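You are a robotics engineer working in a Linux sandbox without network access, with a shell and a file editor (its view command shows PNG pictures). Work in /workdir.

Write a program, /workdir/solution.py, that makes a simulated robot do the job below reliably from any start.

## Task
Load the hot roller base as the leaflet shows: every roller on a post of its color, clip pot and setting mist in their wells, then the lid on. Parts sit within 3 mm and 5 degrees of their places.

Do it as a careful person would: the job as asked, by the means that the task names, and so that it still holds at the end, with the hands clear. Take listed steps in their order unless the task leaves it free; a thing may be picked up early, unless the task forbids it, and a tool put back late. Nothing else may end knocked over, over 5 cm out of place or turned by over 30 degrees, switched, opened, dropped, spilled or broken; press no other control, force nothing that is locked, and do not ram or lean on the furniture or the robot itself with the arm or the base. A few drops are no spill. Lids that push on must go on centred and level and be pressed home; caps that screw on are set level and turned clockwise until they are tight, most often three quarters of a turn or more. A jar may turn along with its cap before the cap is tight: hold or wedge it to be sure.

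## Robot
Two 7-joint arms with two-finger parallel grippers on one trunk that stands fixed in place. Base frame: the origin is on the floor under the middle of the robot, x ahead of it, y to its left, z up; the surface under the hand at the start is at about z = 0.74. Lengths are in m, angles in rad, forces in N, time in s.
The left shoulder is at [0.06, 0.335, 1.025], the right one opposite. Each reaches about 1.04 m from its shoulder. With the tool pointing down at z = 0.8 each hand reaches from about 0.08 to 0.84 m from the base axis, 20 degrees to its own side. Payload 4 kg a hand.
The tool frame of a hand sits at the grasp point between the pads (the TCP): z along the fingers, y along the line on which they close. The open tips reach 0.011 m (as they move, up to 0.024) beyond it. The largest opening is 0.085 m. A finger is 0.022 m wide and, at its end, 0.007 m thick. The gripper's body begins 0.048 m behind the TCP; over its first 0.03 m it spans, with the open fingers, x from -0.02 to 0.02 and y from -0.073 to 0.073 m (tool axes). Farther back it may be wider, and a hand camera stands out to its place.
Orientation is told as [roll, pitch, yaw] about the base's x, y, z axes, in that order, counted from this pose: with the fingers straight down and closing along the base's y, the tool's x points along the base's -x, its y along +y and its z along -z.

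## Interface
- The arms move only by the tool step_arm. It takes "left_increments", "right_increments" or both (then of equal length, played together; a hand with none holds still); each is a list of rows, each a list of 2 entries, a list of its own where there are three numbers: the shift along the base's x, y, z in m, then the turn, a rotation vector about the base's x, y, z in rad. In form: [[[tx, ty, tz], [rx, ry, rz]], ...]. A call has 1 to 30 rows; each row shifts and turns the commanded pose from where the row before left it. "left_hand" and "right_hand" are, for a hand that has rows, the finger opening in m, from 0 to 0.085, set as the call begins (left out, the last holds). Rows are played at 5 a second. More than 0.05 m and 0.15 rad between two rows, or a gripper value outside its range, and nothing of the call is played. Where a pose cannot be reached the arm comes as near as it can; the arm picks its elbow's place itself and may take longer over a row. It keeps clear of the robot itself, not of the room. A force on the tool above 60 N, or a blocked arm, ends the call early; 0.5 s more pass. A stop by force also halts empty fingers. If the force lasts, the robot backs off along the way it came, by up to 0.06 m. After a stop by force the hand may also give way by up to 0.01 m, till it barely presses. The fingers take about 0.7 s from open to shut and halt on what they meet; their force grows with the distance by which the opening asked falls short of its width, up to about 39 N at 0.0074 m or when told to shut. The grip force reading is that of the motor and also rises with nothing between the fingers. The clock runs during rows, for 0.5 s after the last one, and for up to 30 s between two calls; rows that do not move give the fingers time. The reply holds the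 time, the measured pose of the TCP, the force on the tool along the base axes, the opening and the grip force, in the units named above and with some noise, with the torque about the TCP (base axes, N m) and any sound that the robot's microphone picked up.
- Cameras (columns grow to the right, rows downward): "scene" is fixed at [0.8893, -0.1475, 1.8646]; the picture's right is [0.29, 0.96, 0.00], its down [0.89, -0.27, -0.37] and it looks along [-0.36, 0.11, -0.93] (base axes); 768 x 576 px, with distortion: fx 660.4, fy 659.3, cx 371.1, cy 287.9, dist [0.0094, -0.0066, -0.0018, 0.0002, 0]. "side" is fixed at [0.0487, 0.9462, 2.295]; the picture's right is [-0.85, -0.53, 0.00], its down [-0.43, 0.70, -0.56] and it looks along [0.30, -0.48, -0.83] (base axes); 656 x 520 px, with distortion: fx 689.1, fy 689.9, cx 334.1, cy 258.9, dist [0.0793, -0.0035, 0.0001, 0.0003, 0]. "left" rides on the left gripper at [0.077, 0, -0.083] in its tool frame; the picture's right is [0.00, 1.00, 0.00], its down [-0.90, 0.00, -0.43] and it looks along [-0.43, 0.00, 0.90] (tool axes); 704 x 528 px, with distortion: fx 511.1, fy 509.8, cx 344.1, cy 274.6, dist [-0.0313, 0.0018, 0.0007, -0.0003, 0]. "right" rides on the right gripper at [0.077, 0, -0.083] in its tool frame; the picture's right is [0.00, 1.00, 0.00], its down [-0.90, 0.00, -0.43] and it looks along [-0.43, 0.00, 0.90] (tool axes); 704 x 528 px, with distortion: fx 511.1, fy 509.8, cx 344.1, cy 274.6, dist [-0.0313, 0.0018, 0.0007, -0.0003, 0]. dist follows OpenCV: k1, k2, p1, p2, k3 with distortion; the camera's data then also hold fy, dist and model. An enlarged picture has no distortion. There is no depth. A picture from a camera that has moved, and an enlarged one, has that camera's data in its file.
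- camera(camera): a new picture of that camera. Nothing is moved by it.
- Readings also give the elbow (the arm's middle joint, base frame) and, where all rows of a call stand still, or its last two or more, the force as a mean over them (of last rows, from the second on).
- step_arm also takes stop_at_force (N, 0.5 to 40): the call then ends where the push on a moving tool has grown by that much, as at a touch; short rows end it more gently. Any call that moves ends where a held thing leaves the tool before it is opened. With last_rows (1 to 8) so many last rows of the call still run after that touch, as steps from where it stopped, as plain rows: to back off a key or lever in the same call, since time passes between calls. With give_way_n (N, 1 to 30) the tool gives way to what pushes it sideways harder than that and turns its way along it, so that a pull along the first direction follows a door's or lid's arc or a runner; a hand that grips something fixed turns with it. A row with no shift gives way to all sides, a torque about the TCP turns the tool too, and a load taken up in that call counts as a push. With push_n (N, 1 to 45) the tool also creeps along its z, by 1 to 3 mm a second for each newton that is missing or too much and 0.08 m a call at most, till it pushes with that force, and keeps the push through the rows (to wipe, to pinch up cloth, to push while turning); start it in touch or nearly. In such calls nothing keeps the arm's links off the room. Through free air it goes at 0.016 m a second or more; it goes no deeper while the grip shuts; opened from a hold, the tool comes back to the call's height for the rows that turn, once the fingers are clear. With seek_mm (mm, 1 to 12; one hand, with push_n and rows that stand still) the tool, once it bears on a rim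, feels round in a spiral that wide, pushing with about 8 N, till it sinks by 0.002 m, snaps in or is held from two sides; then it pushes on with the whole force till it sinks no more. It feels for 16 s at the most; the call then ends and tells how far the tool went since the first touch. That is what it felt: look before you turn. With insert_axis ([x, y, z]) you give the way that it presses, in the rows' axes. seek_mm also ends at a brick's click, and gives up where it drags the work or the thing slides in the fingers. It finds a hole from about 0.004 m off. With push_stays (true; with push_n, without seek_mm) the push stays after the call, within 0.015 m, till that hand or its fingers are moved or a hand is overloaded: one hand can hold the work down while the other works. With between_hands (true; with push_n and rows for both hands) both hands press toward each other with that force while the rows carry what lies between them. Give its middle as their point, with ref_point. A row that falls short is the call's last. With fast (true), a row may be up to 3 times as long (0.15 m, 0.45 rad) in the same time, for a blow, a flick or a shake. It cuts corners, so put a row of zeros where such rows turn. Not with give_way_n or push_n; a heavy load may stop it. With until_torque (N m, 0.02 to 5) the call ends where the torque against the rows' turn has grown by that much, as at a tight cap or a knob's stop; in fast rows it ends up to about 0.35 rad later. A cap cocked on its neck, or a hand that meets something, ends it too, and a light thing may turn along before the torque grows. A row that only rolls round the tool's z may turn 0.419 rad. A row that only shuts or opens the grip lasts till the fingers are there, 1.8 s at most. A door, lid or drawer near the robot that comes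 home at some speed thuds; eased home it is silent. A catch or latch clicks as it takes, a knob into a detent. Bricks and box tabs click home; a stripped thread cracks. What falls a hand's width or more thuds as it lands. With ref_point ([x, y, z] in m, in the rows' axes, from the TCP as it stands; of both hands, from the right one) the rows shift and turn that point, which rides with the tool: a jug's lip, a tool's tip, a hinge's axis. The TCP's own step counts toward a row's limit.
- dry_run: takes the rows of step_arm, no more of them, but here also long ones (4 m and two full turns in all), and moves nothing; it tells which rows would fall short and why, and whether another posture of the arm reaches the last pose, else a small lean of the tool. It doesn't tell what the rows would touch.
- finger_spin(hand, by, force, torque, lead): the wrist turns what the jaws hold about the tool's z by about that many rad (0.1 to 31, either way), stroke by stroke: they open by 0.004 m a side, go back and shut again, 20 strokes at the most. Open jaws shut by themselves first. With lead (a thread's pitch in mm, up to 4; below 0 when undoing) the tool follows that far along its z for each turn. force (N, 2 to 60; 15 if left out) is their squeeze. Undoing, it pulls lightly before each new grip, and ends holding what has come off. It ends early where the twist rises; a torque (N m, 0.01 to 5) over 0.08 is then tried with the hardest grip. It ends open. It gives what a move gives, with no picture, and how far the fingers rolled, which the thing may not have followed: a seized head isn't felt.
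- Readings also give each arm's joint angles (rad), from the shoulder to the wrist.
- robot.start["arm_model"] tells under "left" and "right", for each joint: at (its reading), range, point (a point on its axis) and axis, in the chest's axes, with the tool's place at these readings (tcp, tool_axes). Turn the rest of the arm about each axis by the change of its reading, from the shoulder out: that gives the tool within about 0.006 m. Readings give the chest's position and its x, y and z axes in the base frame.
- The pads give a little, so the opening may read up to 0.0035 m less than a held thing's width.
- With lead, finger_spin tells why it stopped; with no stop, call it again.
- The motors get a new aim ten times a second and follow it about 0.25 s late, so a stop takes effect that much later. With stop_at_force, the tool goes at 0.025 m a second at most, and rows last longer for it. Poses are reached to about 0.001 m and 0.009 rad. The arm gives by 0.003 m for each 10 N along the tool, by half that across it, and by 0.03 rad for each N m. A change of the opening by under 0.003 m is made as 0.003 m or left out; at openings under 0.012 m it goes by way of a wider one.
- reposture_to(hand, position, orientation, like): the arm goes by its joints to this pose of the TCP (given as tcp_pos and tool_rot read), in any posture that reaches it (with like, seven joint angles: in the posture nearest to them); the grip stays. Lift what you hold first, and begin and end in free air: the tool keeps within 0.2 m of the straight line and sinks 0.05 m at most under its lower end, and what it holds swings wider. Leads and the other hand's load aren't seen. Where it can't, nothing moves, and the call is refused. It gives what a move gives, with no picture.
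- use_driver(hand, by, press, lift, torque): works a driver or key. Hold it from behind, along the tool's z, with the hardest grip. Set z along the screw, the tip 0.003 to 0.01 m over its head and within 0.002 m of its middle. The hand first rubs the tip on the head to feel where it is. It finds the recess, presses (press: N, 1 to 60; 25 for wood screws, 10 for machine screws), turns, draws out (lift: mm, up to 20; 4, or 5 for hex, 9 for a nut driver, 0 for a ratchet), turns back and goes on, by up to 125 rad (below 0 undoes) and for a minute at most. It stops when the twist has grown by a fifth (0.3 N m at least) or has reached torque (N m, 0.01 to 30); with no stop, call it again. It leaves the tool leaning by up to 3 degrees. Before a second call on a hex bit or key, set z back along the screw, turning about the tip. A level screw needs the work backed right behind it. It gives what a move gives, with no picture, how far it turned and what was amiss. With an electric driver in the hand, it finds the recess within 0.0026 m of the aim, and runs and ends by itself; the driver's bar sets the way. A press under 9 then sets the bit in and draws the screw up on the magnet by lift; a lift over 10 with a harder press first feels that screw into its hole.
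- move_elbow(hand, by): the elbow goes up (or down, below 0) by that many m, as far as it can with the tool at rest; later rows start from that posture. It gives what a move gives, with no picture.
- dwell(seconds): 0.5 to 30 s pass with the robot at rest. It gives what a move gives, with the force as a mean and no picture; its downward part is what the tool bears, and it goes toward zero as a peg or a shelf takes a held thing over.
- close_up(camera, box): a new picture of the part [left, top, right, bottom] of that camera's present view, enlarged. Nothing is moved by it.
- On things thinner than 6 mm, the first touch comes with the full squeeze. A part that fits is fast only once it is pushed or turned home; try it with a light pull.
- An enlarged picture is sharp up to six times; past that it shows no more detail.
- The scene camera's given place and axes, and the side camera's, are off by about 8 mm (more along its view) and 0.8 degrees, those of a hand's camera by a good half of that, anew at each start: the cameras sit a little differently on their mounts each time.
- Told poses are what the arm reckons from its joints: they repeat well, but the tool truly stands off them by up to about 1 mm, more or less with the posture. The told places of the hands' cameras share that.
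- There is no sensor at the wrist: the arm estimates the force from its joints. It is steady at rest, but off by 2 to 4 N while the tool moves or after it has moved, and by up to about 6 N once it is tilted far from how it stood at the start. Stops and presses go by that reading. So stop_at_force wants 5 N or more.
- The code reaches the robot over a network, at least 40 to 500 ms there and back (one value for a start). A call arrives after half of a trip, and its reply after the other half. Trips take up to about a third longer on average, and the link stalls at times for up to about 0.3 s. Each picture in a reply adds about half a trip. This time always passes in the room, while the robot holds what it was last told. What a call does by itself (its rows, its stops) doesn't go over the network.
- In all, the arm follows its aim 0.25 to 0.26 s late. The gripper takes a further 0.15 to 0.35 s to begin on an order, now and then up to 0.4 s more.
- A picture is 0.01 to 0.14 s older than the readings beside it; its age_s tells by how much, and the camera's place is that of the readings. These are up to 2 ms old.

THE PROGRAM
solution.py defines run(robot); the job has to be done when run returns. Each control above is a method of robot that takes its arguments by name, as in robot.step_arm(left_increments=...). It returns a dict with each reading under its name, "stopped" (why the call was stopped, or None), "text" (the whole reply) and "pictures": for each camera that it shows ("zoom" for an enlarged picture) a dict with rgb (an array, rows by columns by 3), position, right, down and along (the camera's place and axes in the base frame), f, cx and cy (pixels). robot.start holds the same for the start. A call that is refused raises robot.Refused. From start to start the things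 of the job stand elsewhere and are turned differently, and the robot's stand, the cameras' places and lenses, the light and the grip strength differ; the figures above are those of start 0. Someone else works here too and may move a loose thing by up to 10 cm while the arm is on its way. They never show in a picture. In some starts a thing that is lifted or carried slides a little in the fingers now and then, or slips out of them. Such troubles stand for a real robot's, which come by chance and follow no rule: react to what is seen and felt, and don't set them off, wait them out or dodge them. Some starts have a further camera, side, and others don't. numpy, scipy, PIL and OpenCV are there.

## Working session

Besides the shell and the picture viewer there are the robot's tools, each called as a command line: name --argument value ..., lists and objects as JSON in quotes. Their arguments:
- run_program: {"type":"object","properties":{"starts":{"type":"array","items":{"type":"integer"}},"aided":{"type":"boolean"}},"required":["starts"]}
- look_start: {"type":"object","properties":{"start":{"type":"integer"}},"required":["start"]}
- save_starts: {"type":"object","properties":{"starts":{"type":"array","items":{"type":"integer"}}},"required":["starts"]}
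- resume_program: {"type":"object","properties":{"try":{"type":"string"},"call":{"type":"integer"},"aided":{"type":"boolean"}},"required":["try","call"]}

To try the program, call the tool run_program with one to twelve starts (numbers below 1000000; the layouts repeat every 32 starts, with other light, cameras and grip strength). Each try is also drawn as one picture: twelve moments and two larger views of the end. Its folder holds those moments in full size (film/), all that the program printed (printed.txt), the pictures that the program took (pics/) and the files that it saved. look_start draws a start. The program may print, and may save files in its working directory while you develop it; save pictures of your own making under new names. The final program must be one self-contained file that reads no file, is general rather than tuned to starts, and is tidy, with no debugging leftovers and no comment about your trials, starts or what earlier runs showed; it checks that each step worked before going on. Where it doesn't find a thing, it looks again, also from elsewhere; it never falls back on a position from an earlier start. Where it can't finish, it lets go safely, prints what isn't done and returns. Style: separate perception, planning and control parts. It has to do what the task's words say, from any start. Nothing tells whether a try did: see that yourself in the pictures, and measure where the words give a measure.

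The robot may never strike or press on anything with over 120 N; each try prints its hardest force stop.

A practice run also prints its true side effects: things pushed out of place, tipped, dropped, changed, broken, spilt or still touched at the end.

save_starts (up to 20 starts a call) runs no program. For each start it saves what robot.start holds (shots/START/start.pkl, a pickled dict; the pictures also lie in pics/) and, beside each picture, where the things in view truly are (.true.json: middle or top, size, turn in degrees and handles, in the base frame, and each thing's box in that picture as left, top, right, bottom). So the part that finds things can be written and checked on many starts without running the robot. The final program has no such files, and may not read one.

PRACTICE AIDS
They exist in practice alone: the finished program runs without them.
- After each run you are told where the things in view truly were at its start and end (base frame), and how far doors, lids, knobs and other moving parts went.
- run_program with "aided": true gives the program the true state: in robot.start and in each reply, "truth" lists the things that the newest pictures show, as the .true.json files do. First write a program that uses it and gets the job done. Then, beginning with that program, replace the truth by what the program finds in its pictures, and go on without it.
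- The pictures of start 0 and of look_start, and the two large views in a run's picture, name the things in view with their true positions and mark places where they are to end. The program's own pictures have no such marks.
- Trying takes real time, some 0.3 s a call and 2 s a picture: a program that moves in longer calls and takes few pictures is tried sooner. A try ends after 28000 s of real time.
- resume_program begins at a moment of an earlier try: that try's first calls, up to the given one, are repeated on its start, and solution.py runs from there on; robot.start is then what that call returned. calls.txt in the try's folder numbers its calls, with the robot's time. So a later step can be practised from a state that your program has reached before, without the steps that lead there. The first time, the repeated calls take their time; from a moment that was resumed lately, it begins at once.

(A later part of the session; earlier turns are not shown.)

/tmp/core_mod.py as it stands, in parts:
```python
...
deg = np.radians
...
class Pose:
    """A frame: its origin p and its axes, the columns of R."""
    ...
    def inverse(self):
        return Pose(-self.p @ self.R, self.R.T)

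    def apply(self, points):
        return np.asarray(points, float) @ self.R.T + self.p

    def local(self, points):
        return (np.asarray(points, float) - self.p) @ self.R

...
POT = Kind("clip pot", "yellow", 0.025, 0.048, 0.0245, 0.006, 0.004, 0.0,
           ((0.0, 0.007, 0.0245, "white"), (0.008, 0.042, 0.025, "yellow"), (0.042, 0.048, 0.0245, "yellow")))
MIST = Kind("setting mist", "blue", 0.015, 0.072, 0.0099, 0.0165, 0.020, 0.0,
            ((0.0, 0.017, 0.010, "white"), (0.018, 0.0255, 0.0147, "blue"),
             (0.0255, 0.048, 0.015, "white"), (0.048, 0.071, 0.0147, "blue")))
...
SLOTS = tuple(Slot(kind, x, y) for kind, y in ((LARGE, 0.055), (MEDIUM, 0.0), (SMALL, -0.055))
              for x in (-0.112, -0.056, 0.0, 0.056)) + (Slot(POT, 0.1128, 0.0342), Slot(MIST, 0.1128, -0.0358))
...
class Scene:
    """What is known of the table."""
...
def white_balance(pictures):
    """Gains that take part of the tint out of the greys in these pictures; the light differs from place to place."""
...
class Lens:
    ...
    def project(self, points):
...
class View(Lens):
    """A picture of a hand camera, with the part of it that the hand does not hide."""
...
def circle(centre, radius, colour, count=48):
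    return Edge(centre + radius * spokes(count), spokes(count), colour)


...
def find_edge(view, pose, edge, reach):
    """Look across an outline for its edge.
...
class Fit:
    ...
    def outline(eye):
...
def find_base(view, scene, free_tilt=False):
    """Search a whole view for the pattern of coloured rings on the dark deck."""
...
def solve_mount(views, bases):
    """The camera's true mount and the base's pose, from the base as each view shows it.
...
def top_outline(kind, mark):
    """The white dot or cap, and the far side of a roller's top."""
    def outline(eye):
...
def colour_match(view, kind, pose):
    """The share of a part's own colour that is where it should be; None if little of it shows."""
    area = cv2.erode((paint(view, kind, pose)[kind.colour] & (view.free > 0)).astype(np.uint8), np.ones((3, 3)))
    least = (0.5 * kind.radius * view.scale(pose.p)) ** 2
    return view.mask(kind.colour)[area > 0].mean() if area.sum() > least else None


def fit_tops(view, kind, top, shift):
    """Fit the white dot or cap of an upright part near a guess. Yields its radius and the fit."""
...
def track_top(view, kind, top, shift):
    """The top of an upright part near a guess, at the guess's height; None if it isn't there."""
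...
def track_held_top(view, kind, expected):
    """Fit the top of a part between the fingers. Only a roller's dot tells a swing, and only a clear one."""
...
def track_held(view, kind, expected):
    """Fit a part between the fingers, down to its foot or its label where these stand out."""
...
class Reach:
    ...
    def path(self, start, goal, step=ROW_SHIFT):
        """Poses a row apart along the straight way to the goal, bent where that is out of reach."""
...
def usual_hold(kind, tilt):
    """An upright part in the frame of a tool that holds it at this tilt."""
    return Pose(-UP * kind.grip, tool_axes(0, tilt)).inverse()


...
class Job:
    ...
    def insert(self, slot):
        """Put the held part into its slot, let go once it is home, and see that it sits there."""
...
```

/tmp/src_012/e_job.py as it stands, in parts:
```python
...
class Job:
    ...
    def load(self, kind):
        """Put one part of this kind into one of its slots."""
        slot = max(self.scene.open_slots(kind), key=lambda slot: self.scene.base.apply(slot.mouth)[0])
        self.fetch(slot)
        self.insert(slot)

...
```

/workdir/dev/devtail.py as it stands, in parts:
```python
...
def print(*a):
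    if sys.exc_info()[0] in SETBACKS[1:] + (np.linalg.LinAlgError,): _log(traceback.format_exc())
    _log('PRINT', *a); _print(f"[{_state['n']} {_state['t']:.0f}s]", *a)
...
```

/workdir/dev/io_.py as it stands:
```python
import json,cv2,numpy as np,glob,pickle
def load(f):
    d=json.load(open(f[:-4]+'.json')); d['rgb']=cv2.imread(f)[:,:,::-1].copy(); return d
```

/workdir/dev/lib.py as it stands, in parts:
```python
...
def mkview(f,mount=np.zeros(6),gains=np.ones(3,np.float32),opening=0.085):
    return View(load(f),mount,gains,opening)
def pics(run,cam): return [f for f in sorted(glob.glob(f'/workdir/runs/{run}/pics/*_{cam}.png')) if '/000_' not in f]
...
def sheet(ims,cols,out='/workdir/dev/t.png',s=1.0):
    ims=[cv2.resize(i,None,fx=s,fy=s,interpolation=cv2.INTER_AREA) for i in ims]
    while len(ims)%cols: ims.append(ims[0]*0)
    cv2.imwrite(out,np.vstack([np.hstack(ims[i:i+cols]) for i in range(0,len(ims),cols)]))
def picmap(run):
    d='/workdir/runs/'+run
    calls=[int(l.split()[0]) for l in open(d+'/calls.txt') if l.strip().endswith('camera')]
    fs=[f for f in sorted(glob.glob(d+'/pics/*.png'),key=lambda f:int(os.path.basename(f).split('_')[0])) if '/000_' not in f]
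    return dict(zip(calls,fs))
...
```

View /workdir/dev/t2.png

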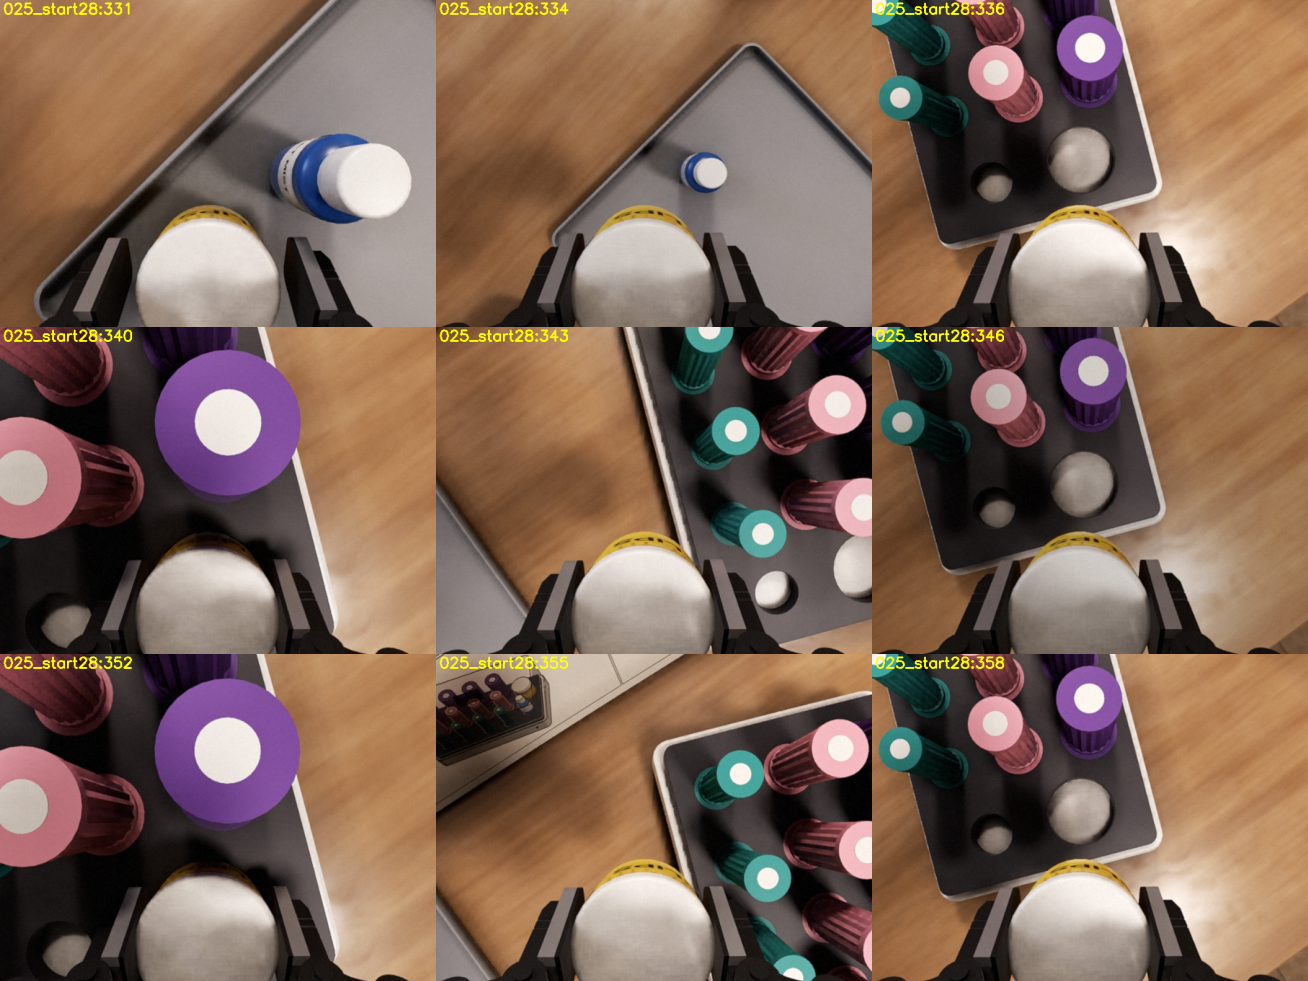

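View /workdir/dev/t.png

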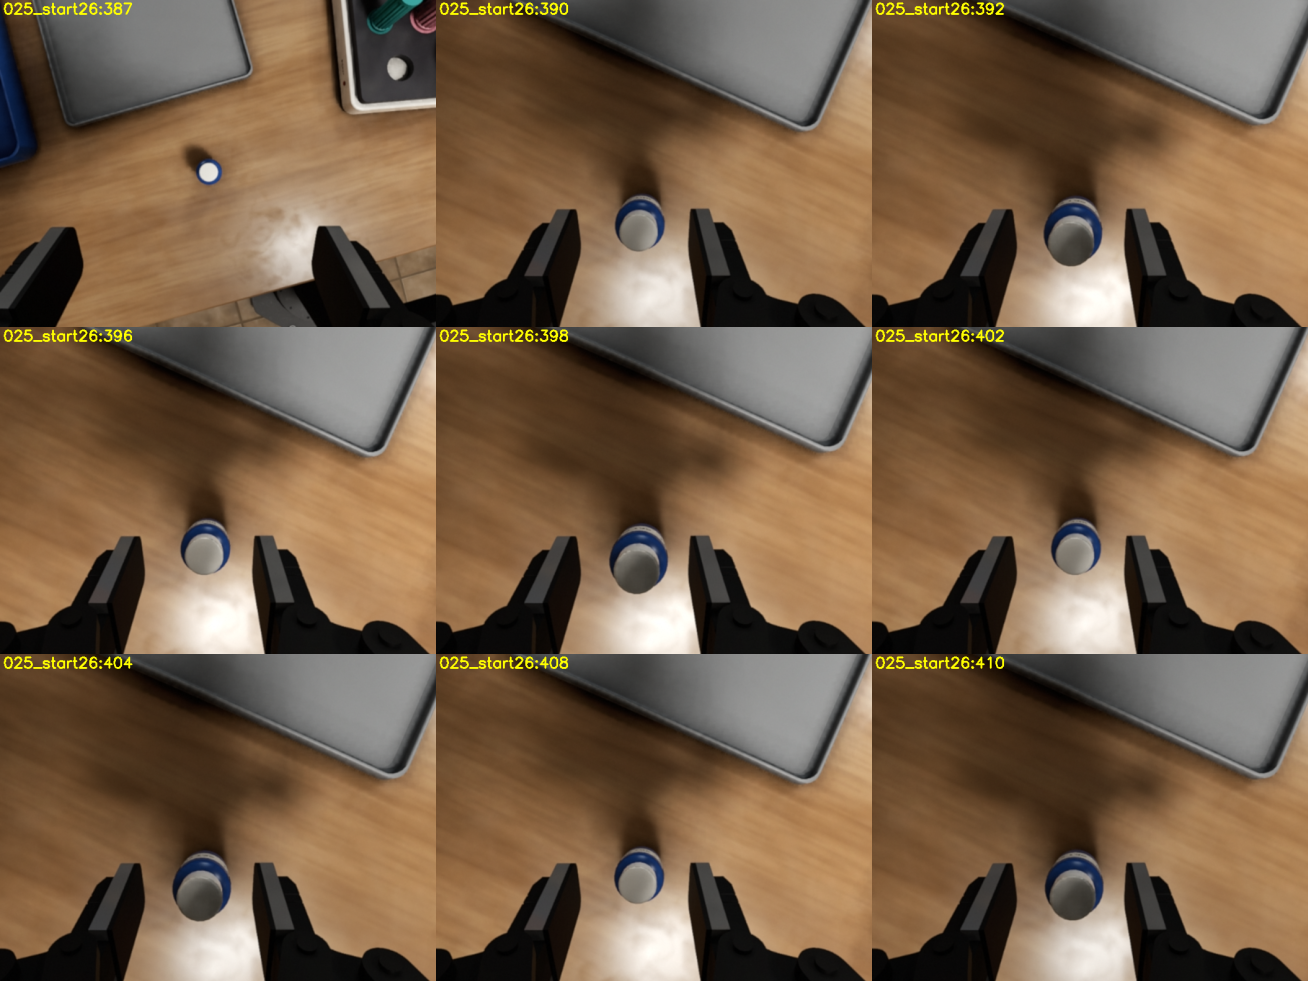

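```bash
cd /workdir && cat >> dev/lib.py <<'EOF'
def calib(run, side):
    """mount, gains, base from a run's own calibration pictures"""
    f=f'/tmp/calib_{run}_{side}.pkl'
    if os.path.exists(f): return pickle.load(open(f,'rb'))
    fs=pics(run,side)[:7]; P=[load(x) for x in fs]; g=white_balance(P[1:6]); sc=Scene(); found=[]
    for p in P[:6]:
        v=View(p,np.zeros(6),g,0.085); fit=find_base(v,sc,True)
        if fit and fit.hits.sum()>150: found.append((v,fit.pose))
    m,b,e=solve_mount(*zip(*found)); r=(m,g,(b.p,b.R)); pickle.dump(r,open(f,'wb')); return r
def marks(v,pose,outline,reach=0.0006,gain=1.0):
    im=np.clip(v.rgb[:,:,::-1]*gain,0,255).astype(np.uint8).copy()
    for e in outline(pose.local(v.pose.p)):
        if not len(e.points): continue
        pts,nr,px,good=find_edge(v,pose,e,reach)
        for (u,w),q,g in zip(v.project(pose.apply(pts)),px,good):
            cv2.circle(im,(int(round(u)),int(round(w))),1,(0,255,0) if g else (0,0,255),-1)
    return im
EOF
python3 - <<'EOF'
import sys; sys.path.insert(0,'/workdir/dev')
from lib import *
run='025_start28'; M=picmap(run); m,g,b=calib(run,'left'); print(m,g,b[0]); base=Pose(*b); seat=base.apply(SLOTS[12].seat)
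v=mkview(M[334],m,g,0.05); e=v.tool@usual_hold(POT,deg(25)); f=track_held(v,POT,e); hold=v.tool.inverse()@f.pose
print(334,(hold.p*1000).round(1),f.hits,f.seen); ims=[]
for n in (336,340,343,352,364,366):
    v=mkview(M[n],m,g,0.05); f=track_held_top(v,POT,v.tool@hold)
    print(n,((v.tool.inverse()@f.pose).p*1000-hold.p*1000).round(1),f.hits,f.seen,'miss',((f.pose.p-seat)*1000).round(1),(((v.tool@hold).p-seat)*1000).round(1))
    if n in (340,343,352): ims.append(marks(v,f.pose,top_outline(POT,POT.mark))[300:,190:490])
run='025_start26'; M=picmap(run); m,g,b=calib(run,'left')
for n in (390,392,398):
    v=mkview(M[n],m,g,0.043); top=np.array([0.437,0.232,0.812])
    for mark,f in fit_tops(v,MIST,top,0.002): print(n,(f.pose.p*1000).round(1),f.hits,f.seen,colour_match(v,MIST,f.pose),track_top(v,MIST,top,0.002))
    ims.append(cv2.resize(marks(v,f.pose,top_outline(MIST,MIST.mark),0.001)[310:310+114*1+0,250:400],(300,228)))
sheet(ims,3,s=1.5)
EOF
```

```text
[ 0.00299216 -0.00834445 -0.00371795  0.00166456 -0.00153567 -0.00092001] [0.9572988 1.0120234 1.0349985] [ 0.65185736 -0.0088106   0.78676022]
334 [ 3.   0.6 -4.3] [22] [24.]
336 [-0.1 -0.1  0.1] [23] [24.] miss [-40.2  28.7  95.9] [-40.2  28.6  96.1]
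340 [ 5.   0.  -9.7] [18] [19.] miss [ 0.4 -0.1 10.3] [ 0.   0.2 -0.5]
343 [-0.3  0.   0.2] [22] [24.] miss [103.8 126.3  83.6] [103.9 126.2  83.9]
352 [ 5.1  0.  -9.6] [18] [20.] miss [ 0.8  0.  10. ] [ 0.4  0.4 -0.8]
364 [  5.3   0.1 -10.1] [18] [19.] miss [-0.4 -0.4 10.6] [-0.9 -0.  -0.8]
366 [  5.3   0.2 -10.3] [19] [19.] miss [-0.5 -0.8 10.1] [-0.7 -0.4 -1.4]
390 [437.5 233.6 815.2] [47] [64.] 0.8665425201738051 [0.43683644 0.23338131 0.812     ]
392 [437.6 233.4 815.7] [37] [64.] 0.8340353833192923 None
398 [437.4 233.6 816. ] [37] [64.] 0.8301567132570945 None
```

View /workdir/dev/t.png

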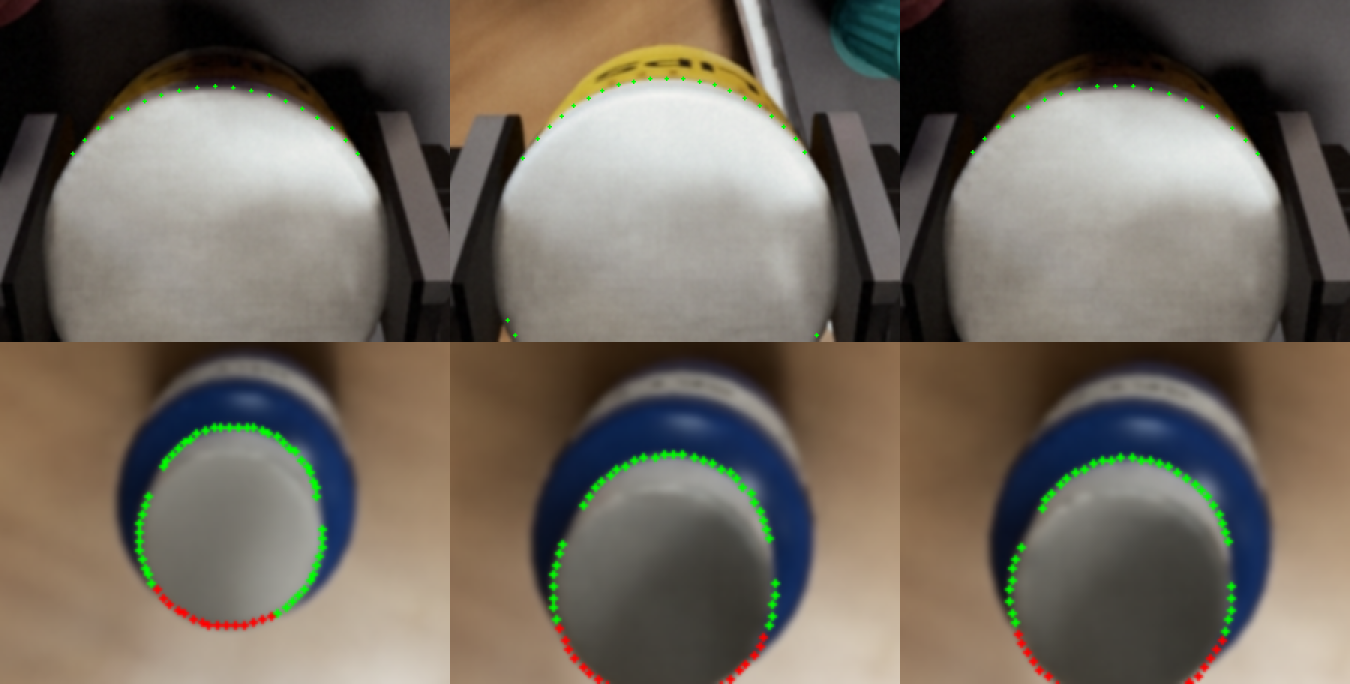

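```bash
cd /workdir; ls; wc -l src/*; cat src/a_model.py; cat build.sh
```

```text
build.sh
dev
pics
runs
shots
solution.py
src
start0
   313 src/a_model.py
   840 src/b_perception.py
   459 src/c_planning.py
   159 src/d_control.py
   613 src/e_job.py
  2384 total
"""Load a hot roller base as its leaflet shows.

The order is the leaflet's: large, medium and small rollers, clip pot, setting mist, lid.
The file has five parts: the model of the set and of the hand, perception, planning,
control, and the job that ties them together. Lengths are in m, angles in rad.
"""
from contextlib import suppress
from dataclasses import dataclass, field, replace
from functools import lru_cache
from itertools import product

import cv2
import numpy as np
from scipy.optimize import least_squares
from scipy.spatial.transform import Rotation

# ======================================================================================
# Model: geometry, the parts of the set, the hand
# ======================================================================================

UP = np.array([0.0, 0.0, 1.0])
deg = np.radians


def unit(vector):
    return vector / np.maximum(np.linalg.norm(vector, axis=-1, keepdims=True), 1e-12)


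def wrap(angle, middle=0.0, period=2 * np.pi):
    """The equivalent angle that lies nearest to middle."""
    return (angle - middle + period / 2) % period - period / 2 + middle


def turn(rotation_vector):
    return Rotation.from_rotvec(rotation_vector).as_matrix()


def spokes(count):
    """Level unit vectors, evenly spread round the z axis."""
    angle = np.arange(count) * 2 * np.pi / count
    return np.c_[np.cos(angle), np.sin(angle), np.zeros(count)]


def column(radius, low, high):
    """Points round the ends of an upright cylinder."""
    return np.vstack([radius * spokes(16) + UP * z for z in (low, high)])


def block(half, low, high):
    """The corners of an upright box."""
    return np.array([[x * half[0], y * half[1], z] for x in (1, -1) for y in (1, -1) for z in (low, high)])


def frames_along(axes):
    """For each direction, axes that have it as their z, with y level."""
    y = unit(np.cross(UP, axes) + [0, 1e-9, 0])
    return np.stack([np.cross(y, axes), y, axes], -1)


class Pose:
    """A frame: its origin p and its axes, the columns of R."""

    def __init__(self, p, R=None):
        self.p = np.array(p, float)
        self.R = np.eye(3) if R is None else np.array(R, float)

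    @classmethod
    def level(cls, p, yaw):
        return cls(p, turn(UP * yaw))

    @classmethod
    def along(cls, p, axis):
        return cls(p, frames_along(axis))

    def __matmul__(self, other):
        return Pose(self.apply(other.p), self.R @ other.R)

    def inverse(self):
        return Pose(-self.p @ self.R, self.R.T)

    def apply(self, points):
        return np.asarray(points, float) @ self.R.T + self.p

    def local(self, points):
        return (np.asarray(points, float) - self.p) @ self.R

    def shifted(self, shift):
        return Pose(self.p + shift, self.R)

    def at_height(self, z):
        return Pose([self.p[0], self.p[1], z], self.R)

    def angle_to(self, other):
        return Rotation.from_matrix(self.R.T @ other.R).magnitude()

    @property
    def axis(self):
        return self.R[:, 2]

    @property
    def yaw(self):
        return np.arctan2(self.R[1, 0], self.R[0, 0])

    @property
    def lean(self):
        return np.arccos(np.clip(self.R[2, 2], -1, 1))


@dataclass(frozen=True, eq=False)
class Kind:
    """A round part. Its frame sits in the middle of its top, z pointing up its axis."""
    name: str
    colour: str
    radius: float
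    height: float
    mark: float         # radius of the white dot or cap on top
    cap: float          # height of that cap; 0 for a printed dot
    grip: float         # how far under the top the hand takes it
    post: float         # radius of the post that it goes on; 0 for a well
    bands: tuple = ()   # (from, to, radius, colour) down the axis, unless it is a plain roller

    @property
    def sections(self):
        return self.bands or ((0.0, self.height, self.radius, self.colour),)


LARGE = Kind("large roller", "purple", 0.0185, 0.062, 0.0085, 0.0, 0.008, 0.009)
MEDIUM = Kind("medium roller", "pink", 0.0155, 0.062, 0.0071, 0.0, 0.008, 0.007)
SMALL = Kind("small roller", "teal", 0.0125, 0.062, 0.00575, 0.0, 0.008, 0.005)
POT = Kind("clip pot", "yellow", 0.025, 0.048, 0.0245, 0.006, 0.004, 0.0,
           ((0.0, 0.007, 0.0245, "white"), (0.008, 0.042, 0.025, "yellow"), (0.042, 0.048, 0.0245, "yellow")))
MIST = Kind("setting mist", "blue", 0.015, 0.072, 0.0099, 0.0165, 0.020, 0.0,
            ((0.0, 0.017, 0.010, "white"), (0.018, 0.0255, 0.0147, "blue"),
             (0.0255, 0.048, 0.015, "white"), (0.048, 0.071, 0.0147, "blue")))
CAP_ROUNDING = 0.002
KINDS = (LARGE, MEDIUM, SMALL, POT, MIST)

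# The base's frame sits in the middle of its dark deck, x pointing toward the wells.
TABLE_GUESS = 0.74
TRAY_FLOOR = 0.004
DECK_HEIGHT = 0.046
DECK_STEP = 0.012
DECK_HALF = np.array([0.150, 0.085])
BASE_HALF = np.array([0.158, 0.093])
POST_HEIGHT = 0.048
RING_MARGIN = 0.003
WELL_MARGIN = 0.001

# The lid's frame sits in the middle of its handle's top, x along the handle.
LID_HEIGHT = 0.108
LID_HALF = np.array([0.1555, 0.0905])
LID_WALL = 0.0028
LID_SHOULDER = 0.030
HANDLE_HALF = np.array([0.0278, 0.0068])
HANDLE_HEIGHT = 0.0224
LID_ON_BASE = Pose([0, 0, LID_HEIGHT - DECK_STEP])


@dataclass(frozen=True, eq=False)
class Slot:
    """A post or a well of the base."""
    kind: Kind
    x: float
    y: float

    @property
    def mouth(self):
        return np.array([self.x, self.y, 0.0])

    @property
    def entry(self):
        """Height over the deck at which a part's foot first meets the slot."""
        return POST_HEIGHT if self.kind.post else 0.0

    @property
    def seat(self):
        """Where the top of a seated part is."""
        return self.mouth + UP * (self.kind.height - (0.0 if self.kind.post else DECK_STEP))


SLOTS = tuple(Slot(kind, x, y) for kind, y in ((LARGE, 0.055), (MEDIUM, 0.0), (SMALL, -0.055))
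              for x in (-0.112, -0.056, 0.0, 0.056)) + (Slot(POT, 0.1128, 0.0342), Slot(MIST, 0.1128, -0.0358))


@dataclass(eq=False)
class Thing:
    """A loose round part, with how far off the camera was that told its pose."""
    kind: Kind
    pose: Pose
    distance: float = 1.0

    @property
    def upright(self):
        return self.pose.lean < deg(12)

    @property
    def middle(self):
        return self.pose.apply(-UP * self.kind.height / 2)


@dataclass
class Load:
    """What a hand carries: a round part, or the lid if it is of no kind."""
    kind: Kind
    hold: Pose      # in the tool's frame
    origin: Pose    # where it was taken from

    def hull(self, tool):
        """Points round it, when the tool is at this pose."""
        if self.kind is None:
            return (tool @ self.hold).apply(block(LID_HALF, -LID_HEIGHT, -HANDLE_HEIGHT))
        return (tool @ self.hold).apply(column(self.kind.radius, -self.kind.height, 0))


@dataclass
class Scene:
    """What is known of the table."""
    base: Pose = None
    lid: Pose = None
    filled: set = field(default_factory=set)
    things: list = field(default_factory=list)
    clutter: np.ndarray = field(default_factory=lambda: np.zeros((0, 4)))
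    back: float = np.inf    # how far ahead the set is laid out; the leaflet stands behind it

    @property
    def table(self):
        return TABLE_GUESS if self.base is None else self.base.p[2] - DECK_HEIGHT

    def loose(self, kind):
        return [thing for thing in self.things if thing.kind is kind]

    def open_slots(self, kind):
        return [slot for slot in SLOTS if slot.kind is kind and slot not in self.filled]

    def next_slot(self, kind):
        """The far ones are filled first."""
        return max(self.open_slots(kind), key=lambda slot: self.base.apply(slot.mouth)[0], default=None)

    def without(self, thing):
        return replace(self, things=[other for other in self.things if other is not thing])

    def missing(self, kind):
        return len(self.open_slots(kind)) > len(self.loose(kind))

    def strays(self):
        """Loose parts that lie on their side or head, or have got onto the base."""
        return [thing for thing in self.things if not thing.upright or self.on_base(thing.middle)]

    def on_base(self, point, margin=0.0):
        return np.all(np.abs(self.base.local(point)[:2]) < BASE_HALF + margin)

    def before_leaflet(self, points, beyond=0.0):
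        """Whether these points stay in front of the leaflet, which leans back behind the set and behind beyond."""
        height = points[:, 2] - self.table
        return not np.any((points[:, 0] > max(self.back + 0.02, beyond) + 0.25 * height) & (height < 0.25)
                          & (np.abs(points[:, 1] - self.base.p[1]) < 0.27))

    def floor(self, point):
        """How high the surface under a point may be."""
        return self.base.p[2] if self.on_base(point) else self.table + TRAY_FLOOR

    def base_columns(self):
        """Posts and seated parts as rows of x, y, top, radius."""
        rows = []
        for slot in SLOTS:
            if slot in self.filled:
                rows.append([*self.base.apply(slot.seat), slot.kind.radius])
            elif slot.kind.post:
                rows.append([*self.base.apply(slot.mouth + UP * POST_HEIGHT), slot.kind.post])
        return np.array(rows)

    def loose_columns(self, without=None):
        """Loose parts as rows of x, y, top, radius; one that lies takes several rows."""
        rows = []
        for thing in self.things:
            kind = thing.kind
            if thing is without:
                continue
            if thing.upright:
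                rows.append([*thing.pose.p, kind.radius])
                continue
            for depth in np.linspace(0.003, kind.height - 0.003, 5):
                rows.append([*(thing.pose.apply(-UP * depth) + UP * kind.radius), kind.radius])
        return np.array(rows).reshape(-1, 4)


FULL_OPENING = 0.085
CAMERA_IN_TOOL = Pose([0.077, 0.0, -0.083], Rotation.from_euler("YZ", deg([-25.5, 90])).as_matrix())
FINGERS_DOWN = np.diag([1.0, -1.0, -1.0])


def tool_axes(heading, tilt, roll=0.0):
    """Tool axes with the camera toward heading and the fingers leaning that way by tilt."""
    return Rotation.from_euler("ZXY", [heading, roll, -tilt]).as_matrix() @ FINGERS_DOWN


def tool_angles(axes):
    heading, roll, pitch = Rotation.from_matrix(axes @ FINGERS_DOWN).as_euler("ZXY")
    return np.array([heading, -pitch, roll])


def finger_reach(opening):
    """How far the finger tips stand beyond the grasp point."""
    return np.interp(opening, [0, 0.025, 0.04, 0.06, 0.085], [0.024, 0.023, 0.0215, 0.018, 0.011])


def finger_slabs(opening):
    """One finger as slabs: (half width in x, inner y, outer y, z) from its tip back."""
    y, z = opening / 2, finger_reach(opening)
    return np.array([[0.011, y, y + 0.007, z], [0.011, y, y + 0.008, z - 0.006],
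                     [0.012, y, y + 0.0135, z - 0.008], [0.0135, y, y + 0.016, z - 0.030],
                     [0.0135, y, y + 0.028, z - 0.040], [0.019, y, y + 0.033, z - 0.050],
                     [0.020, 0.01, 0.058 + 0.35 * y, -0.070]])
#!/bin/bash
cd /workdir
case "$1" in
  dev) cat src/[a-e]_*.py dev/devtail.py > solution.py;;
  "") cat src/[a-e]_*.py > solution.py;;
  *) cat src/[a-e]_*.py dev/devtail.py dev/$1hook.py > solution.py;;
esac
python3 -c "import ast,sys; ast.parse(open('solution.py').read()); print(len(open('solution.py').readlines()),'lines')"
[ -z "$1" ] && python3 dev/unused.py solution.py; true
```

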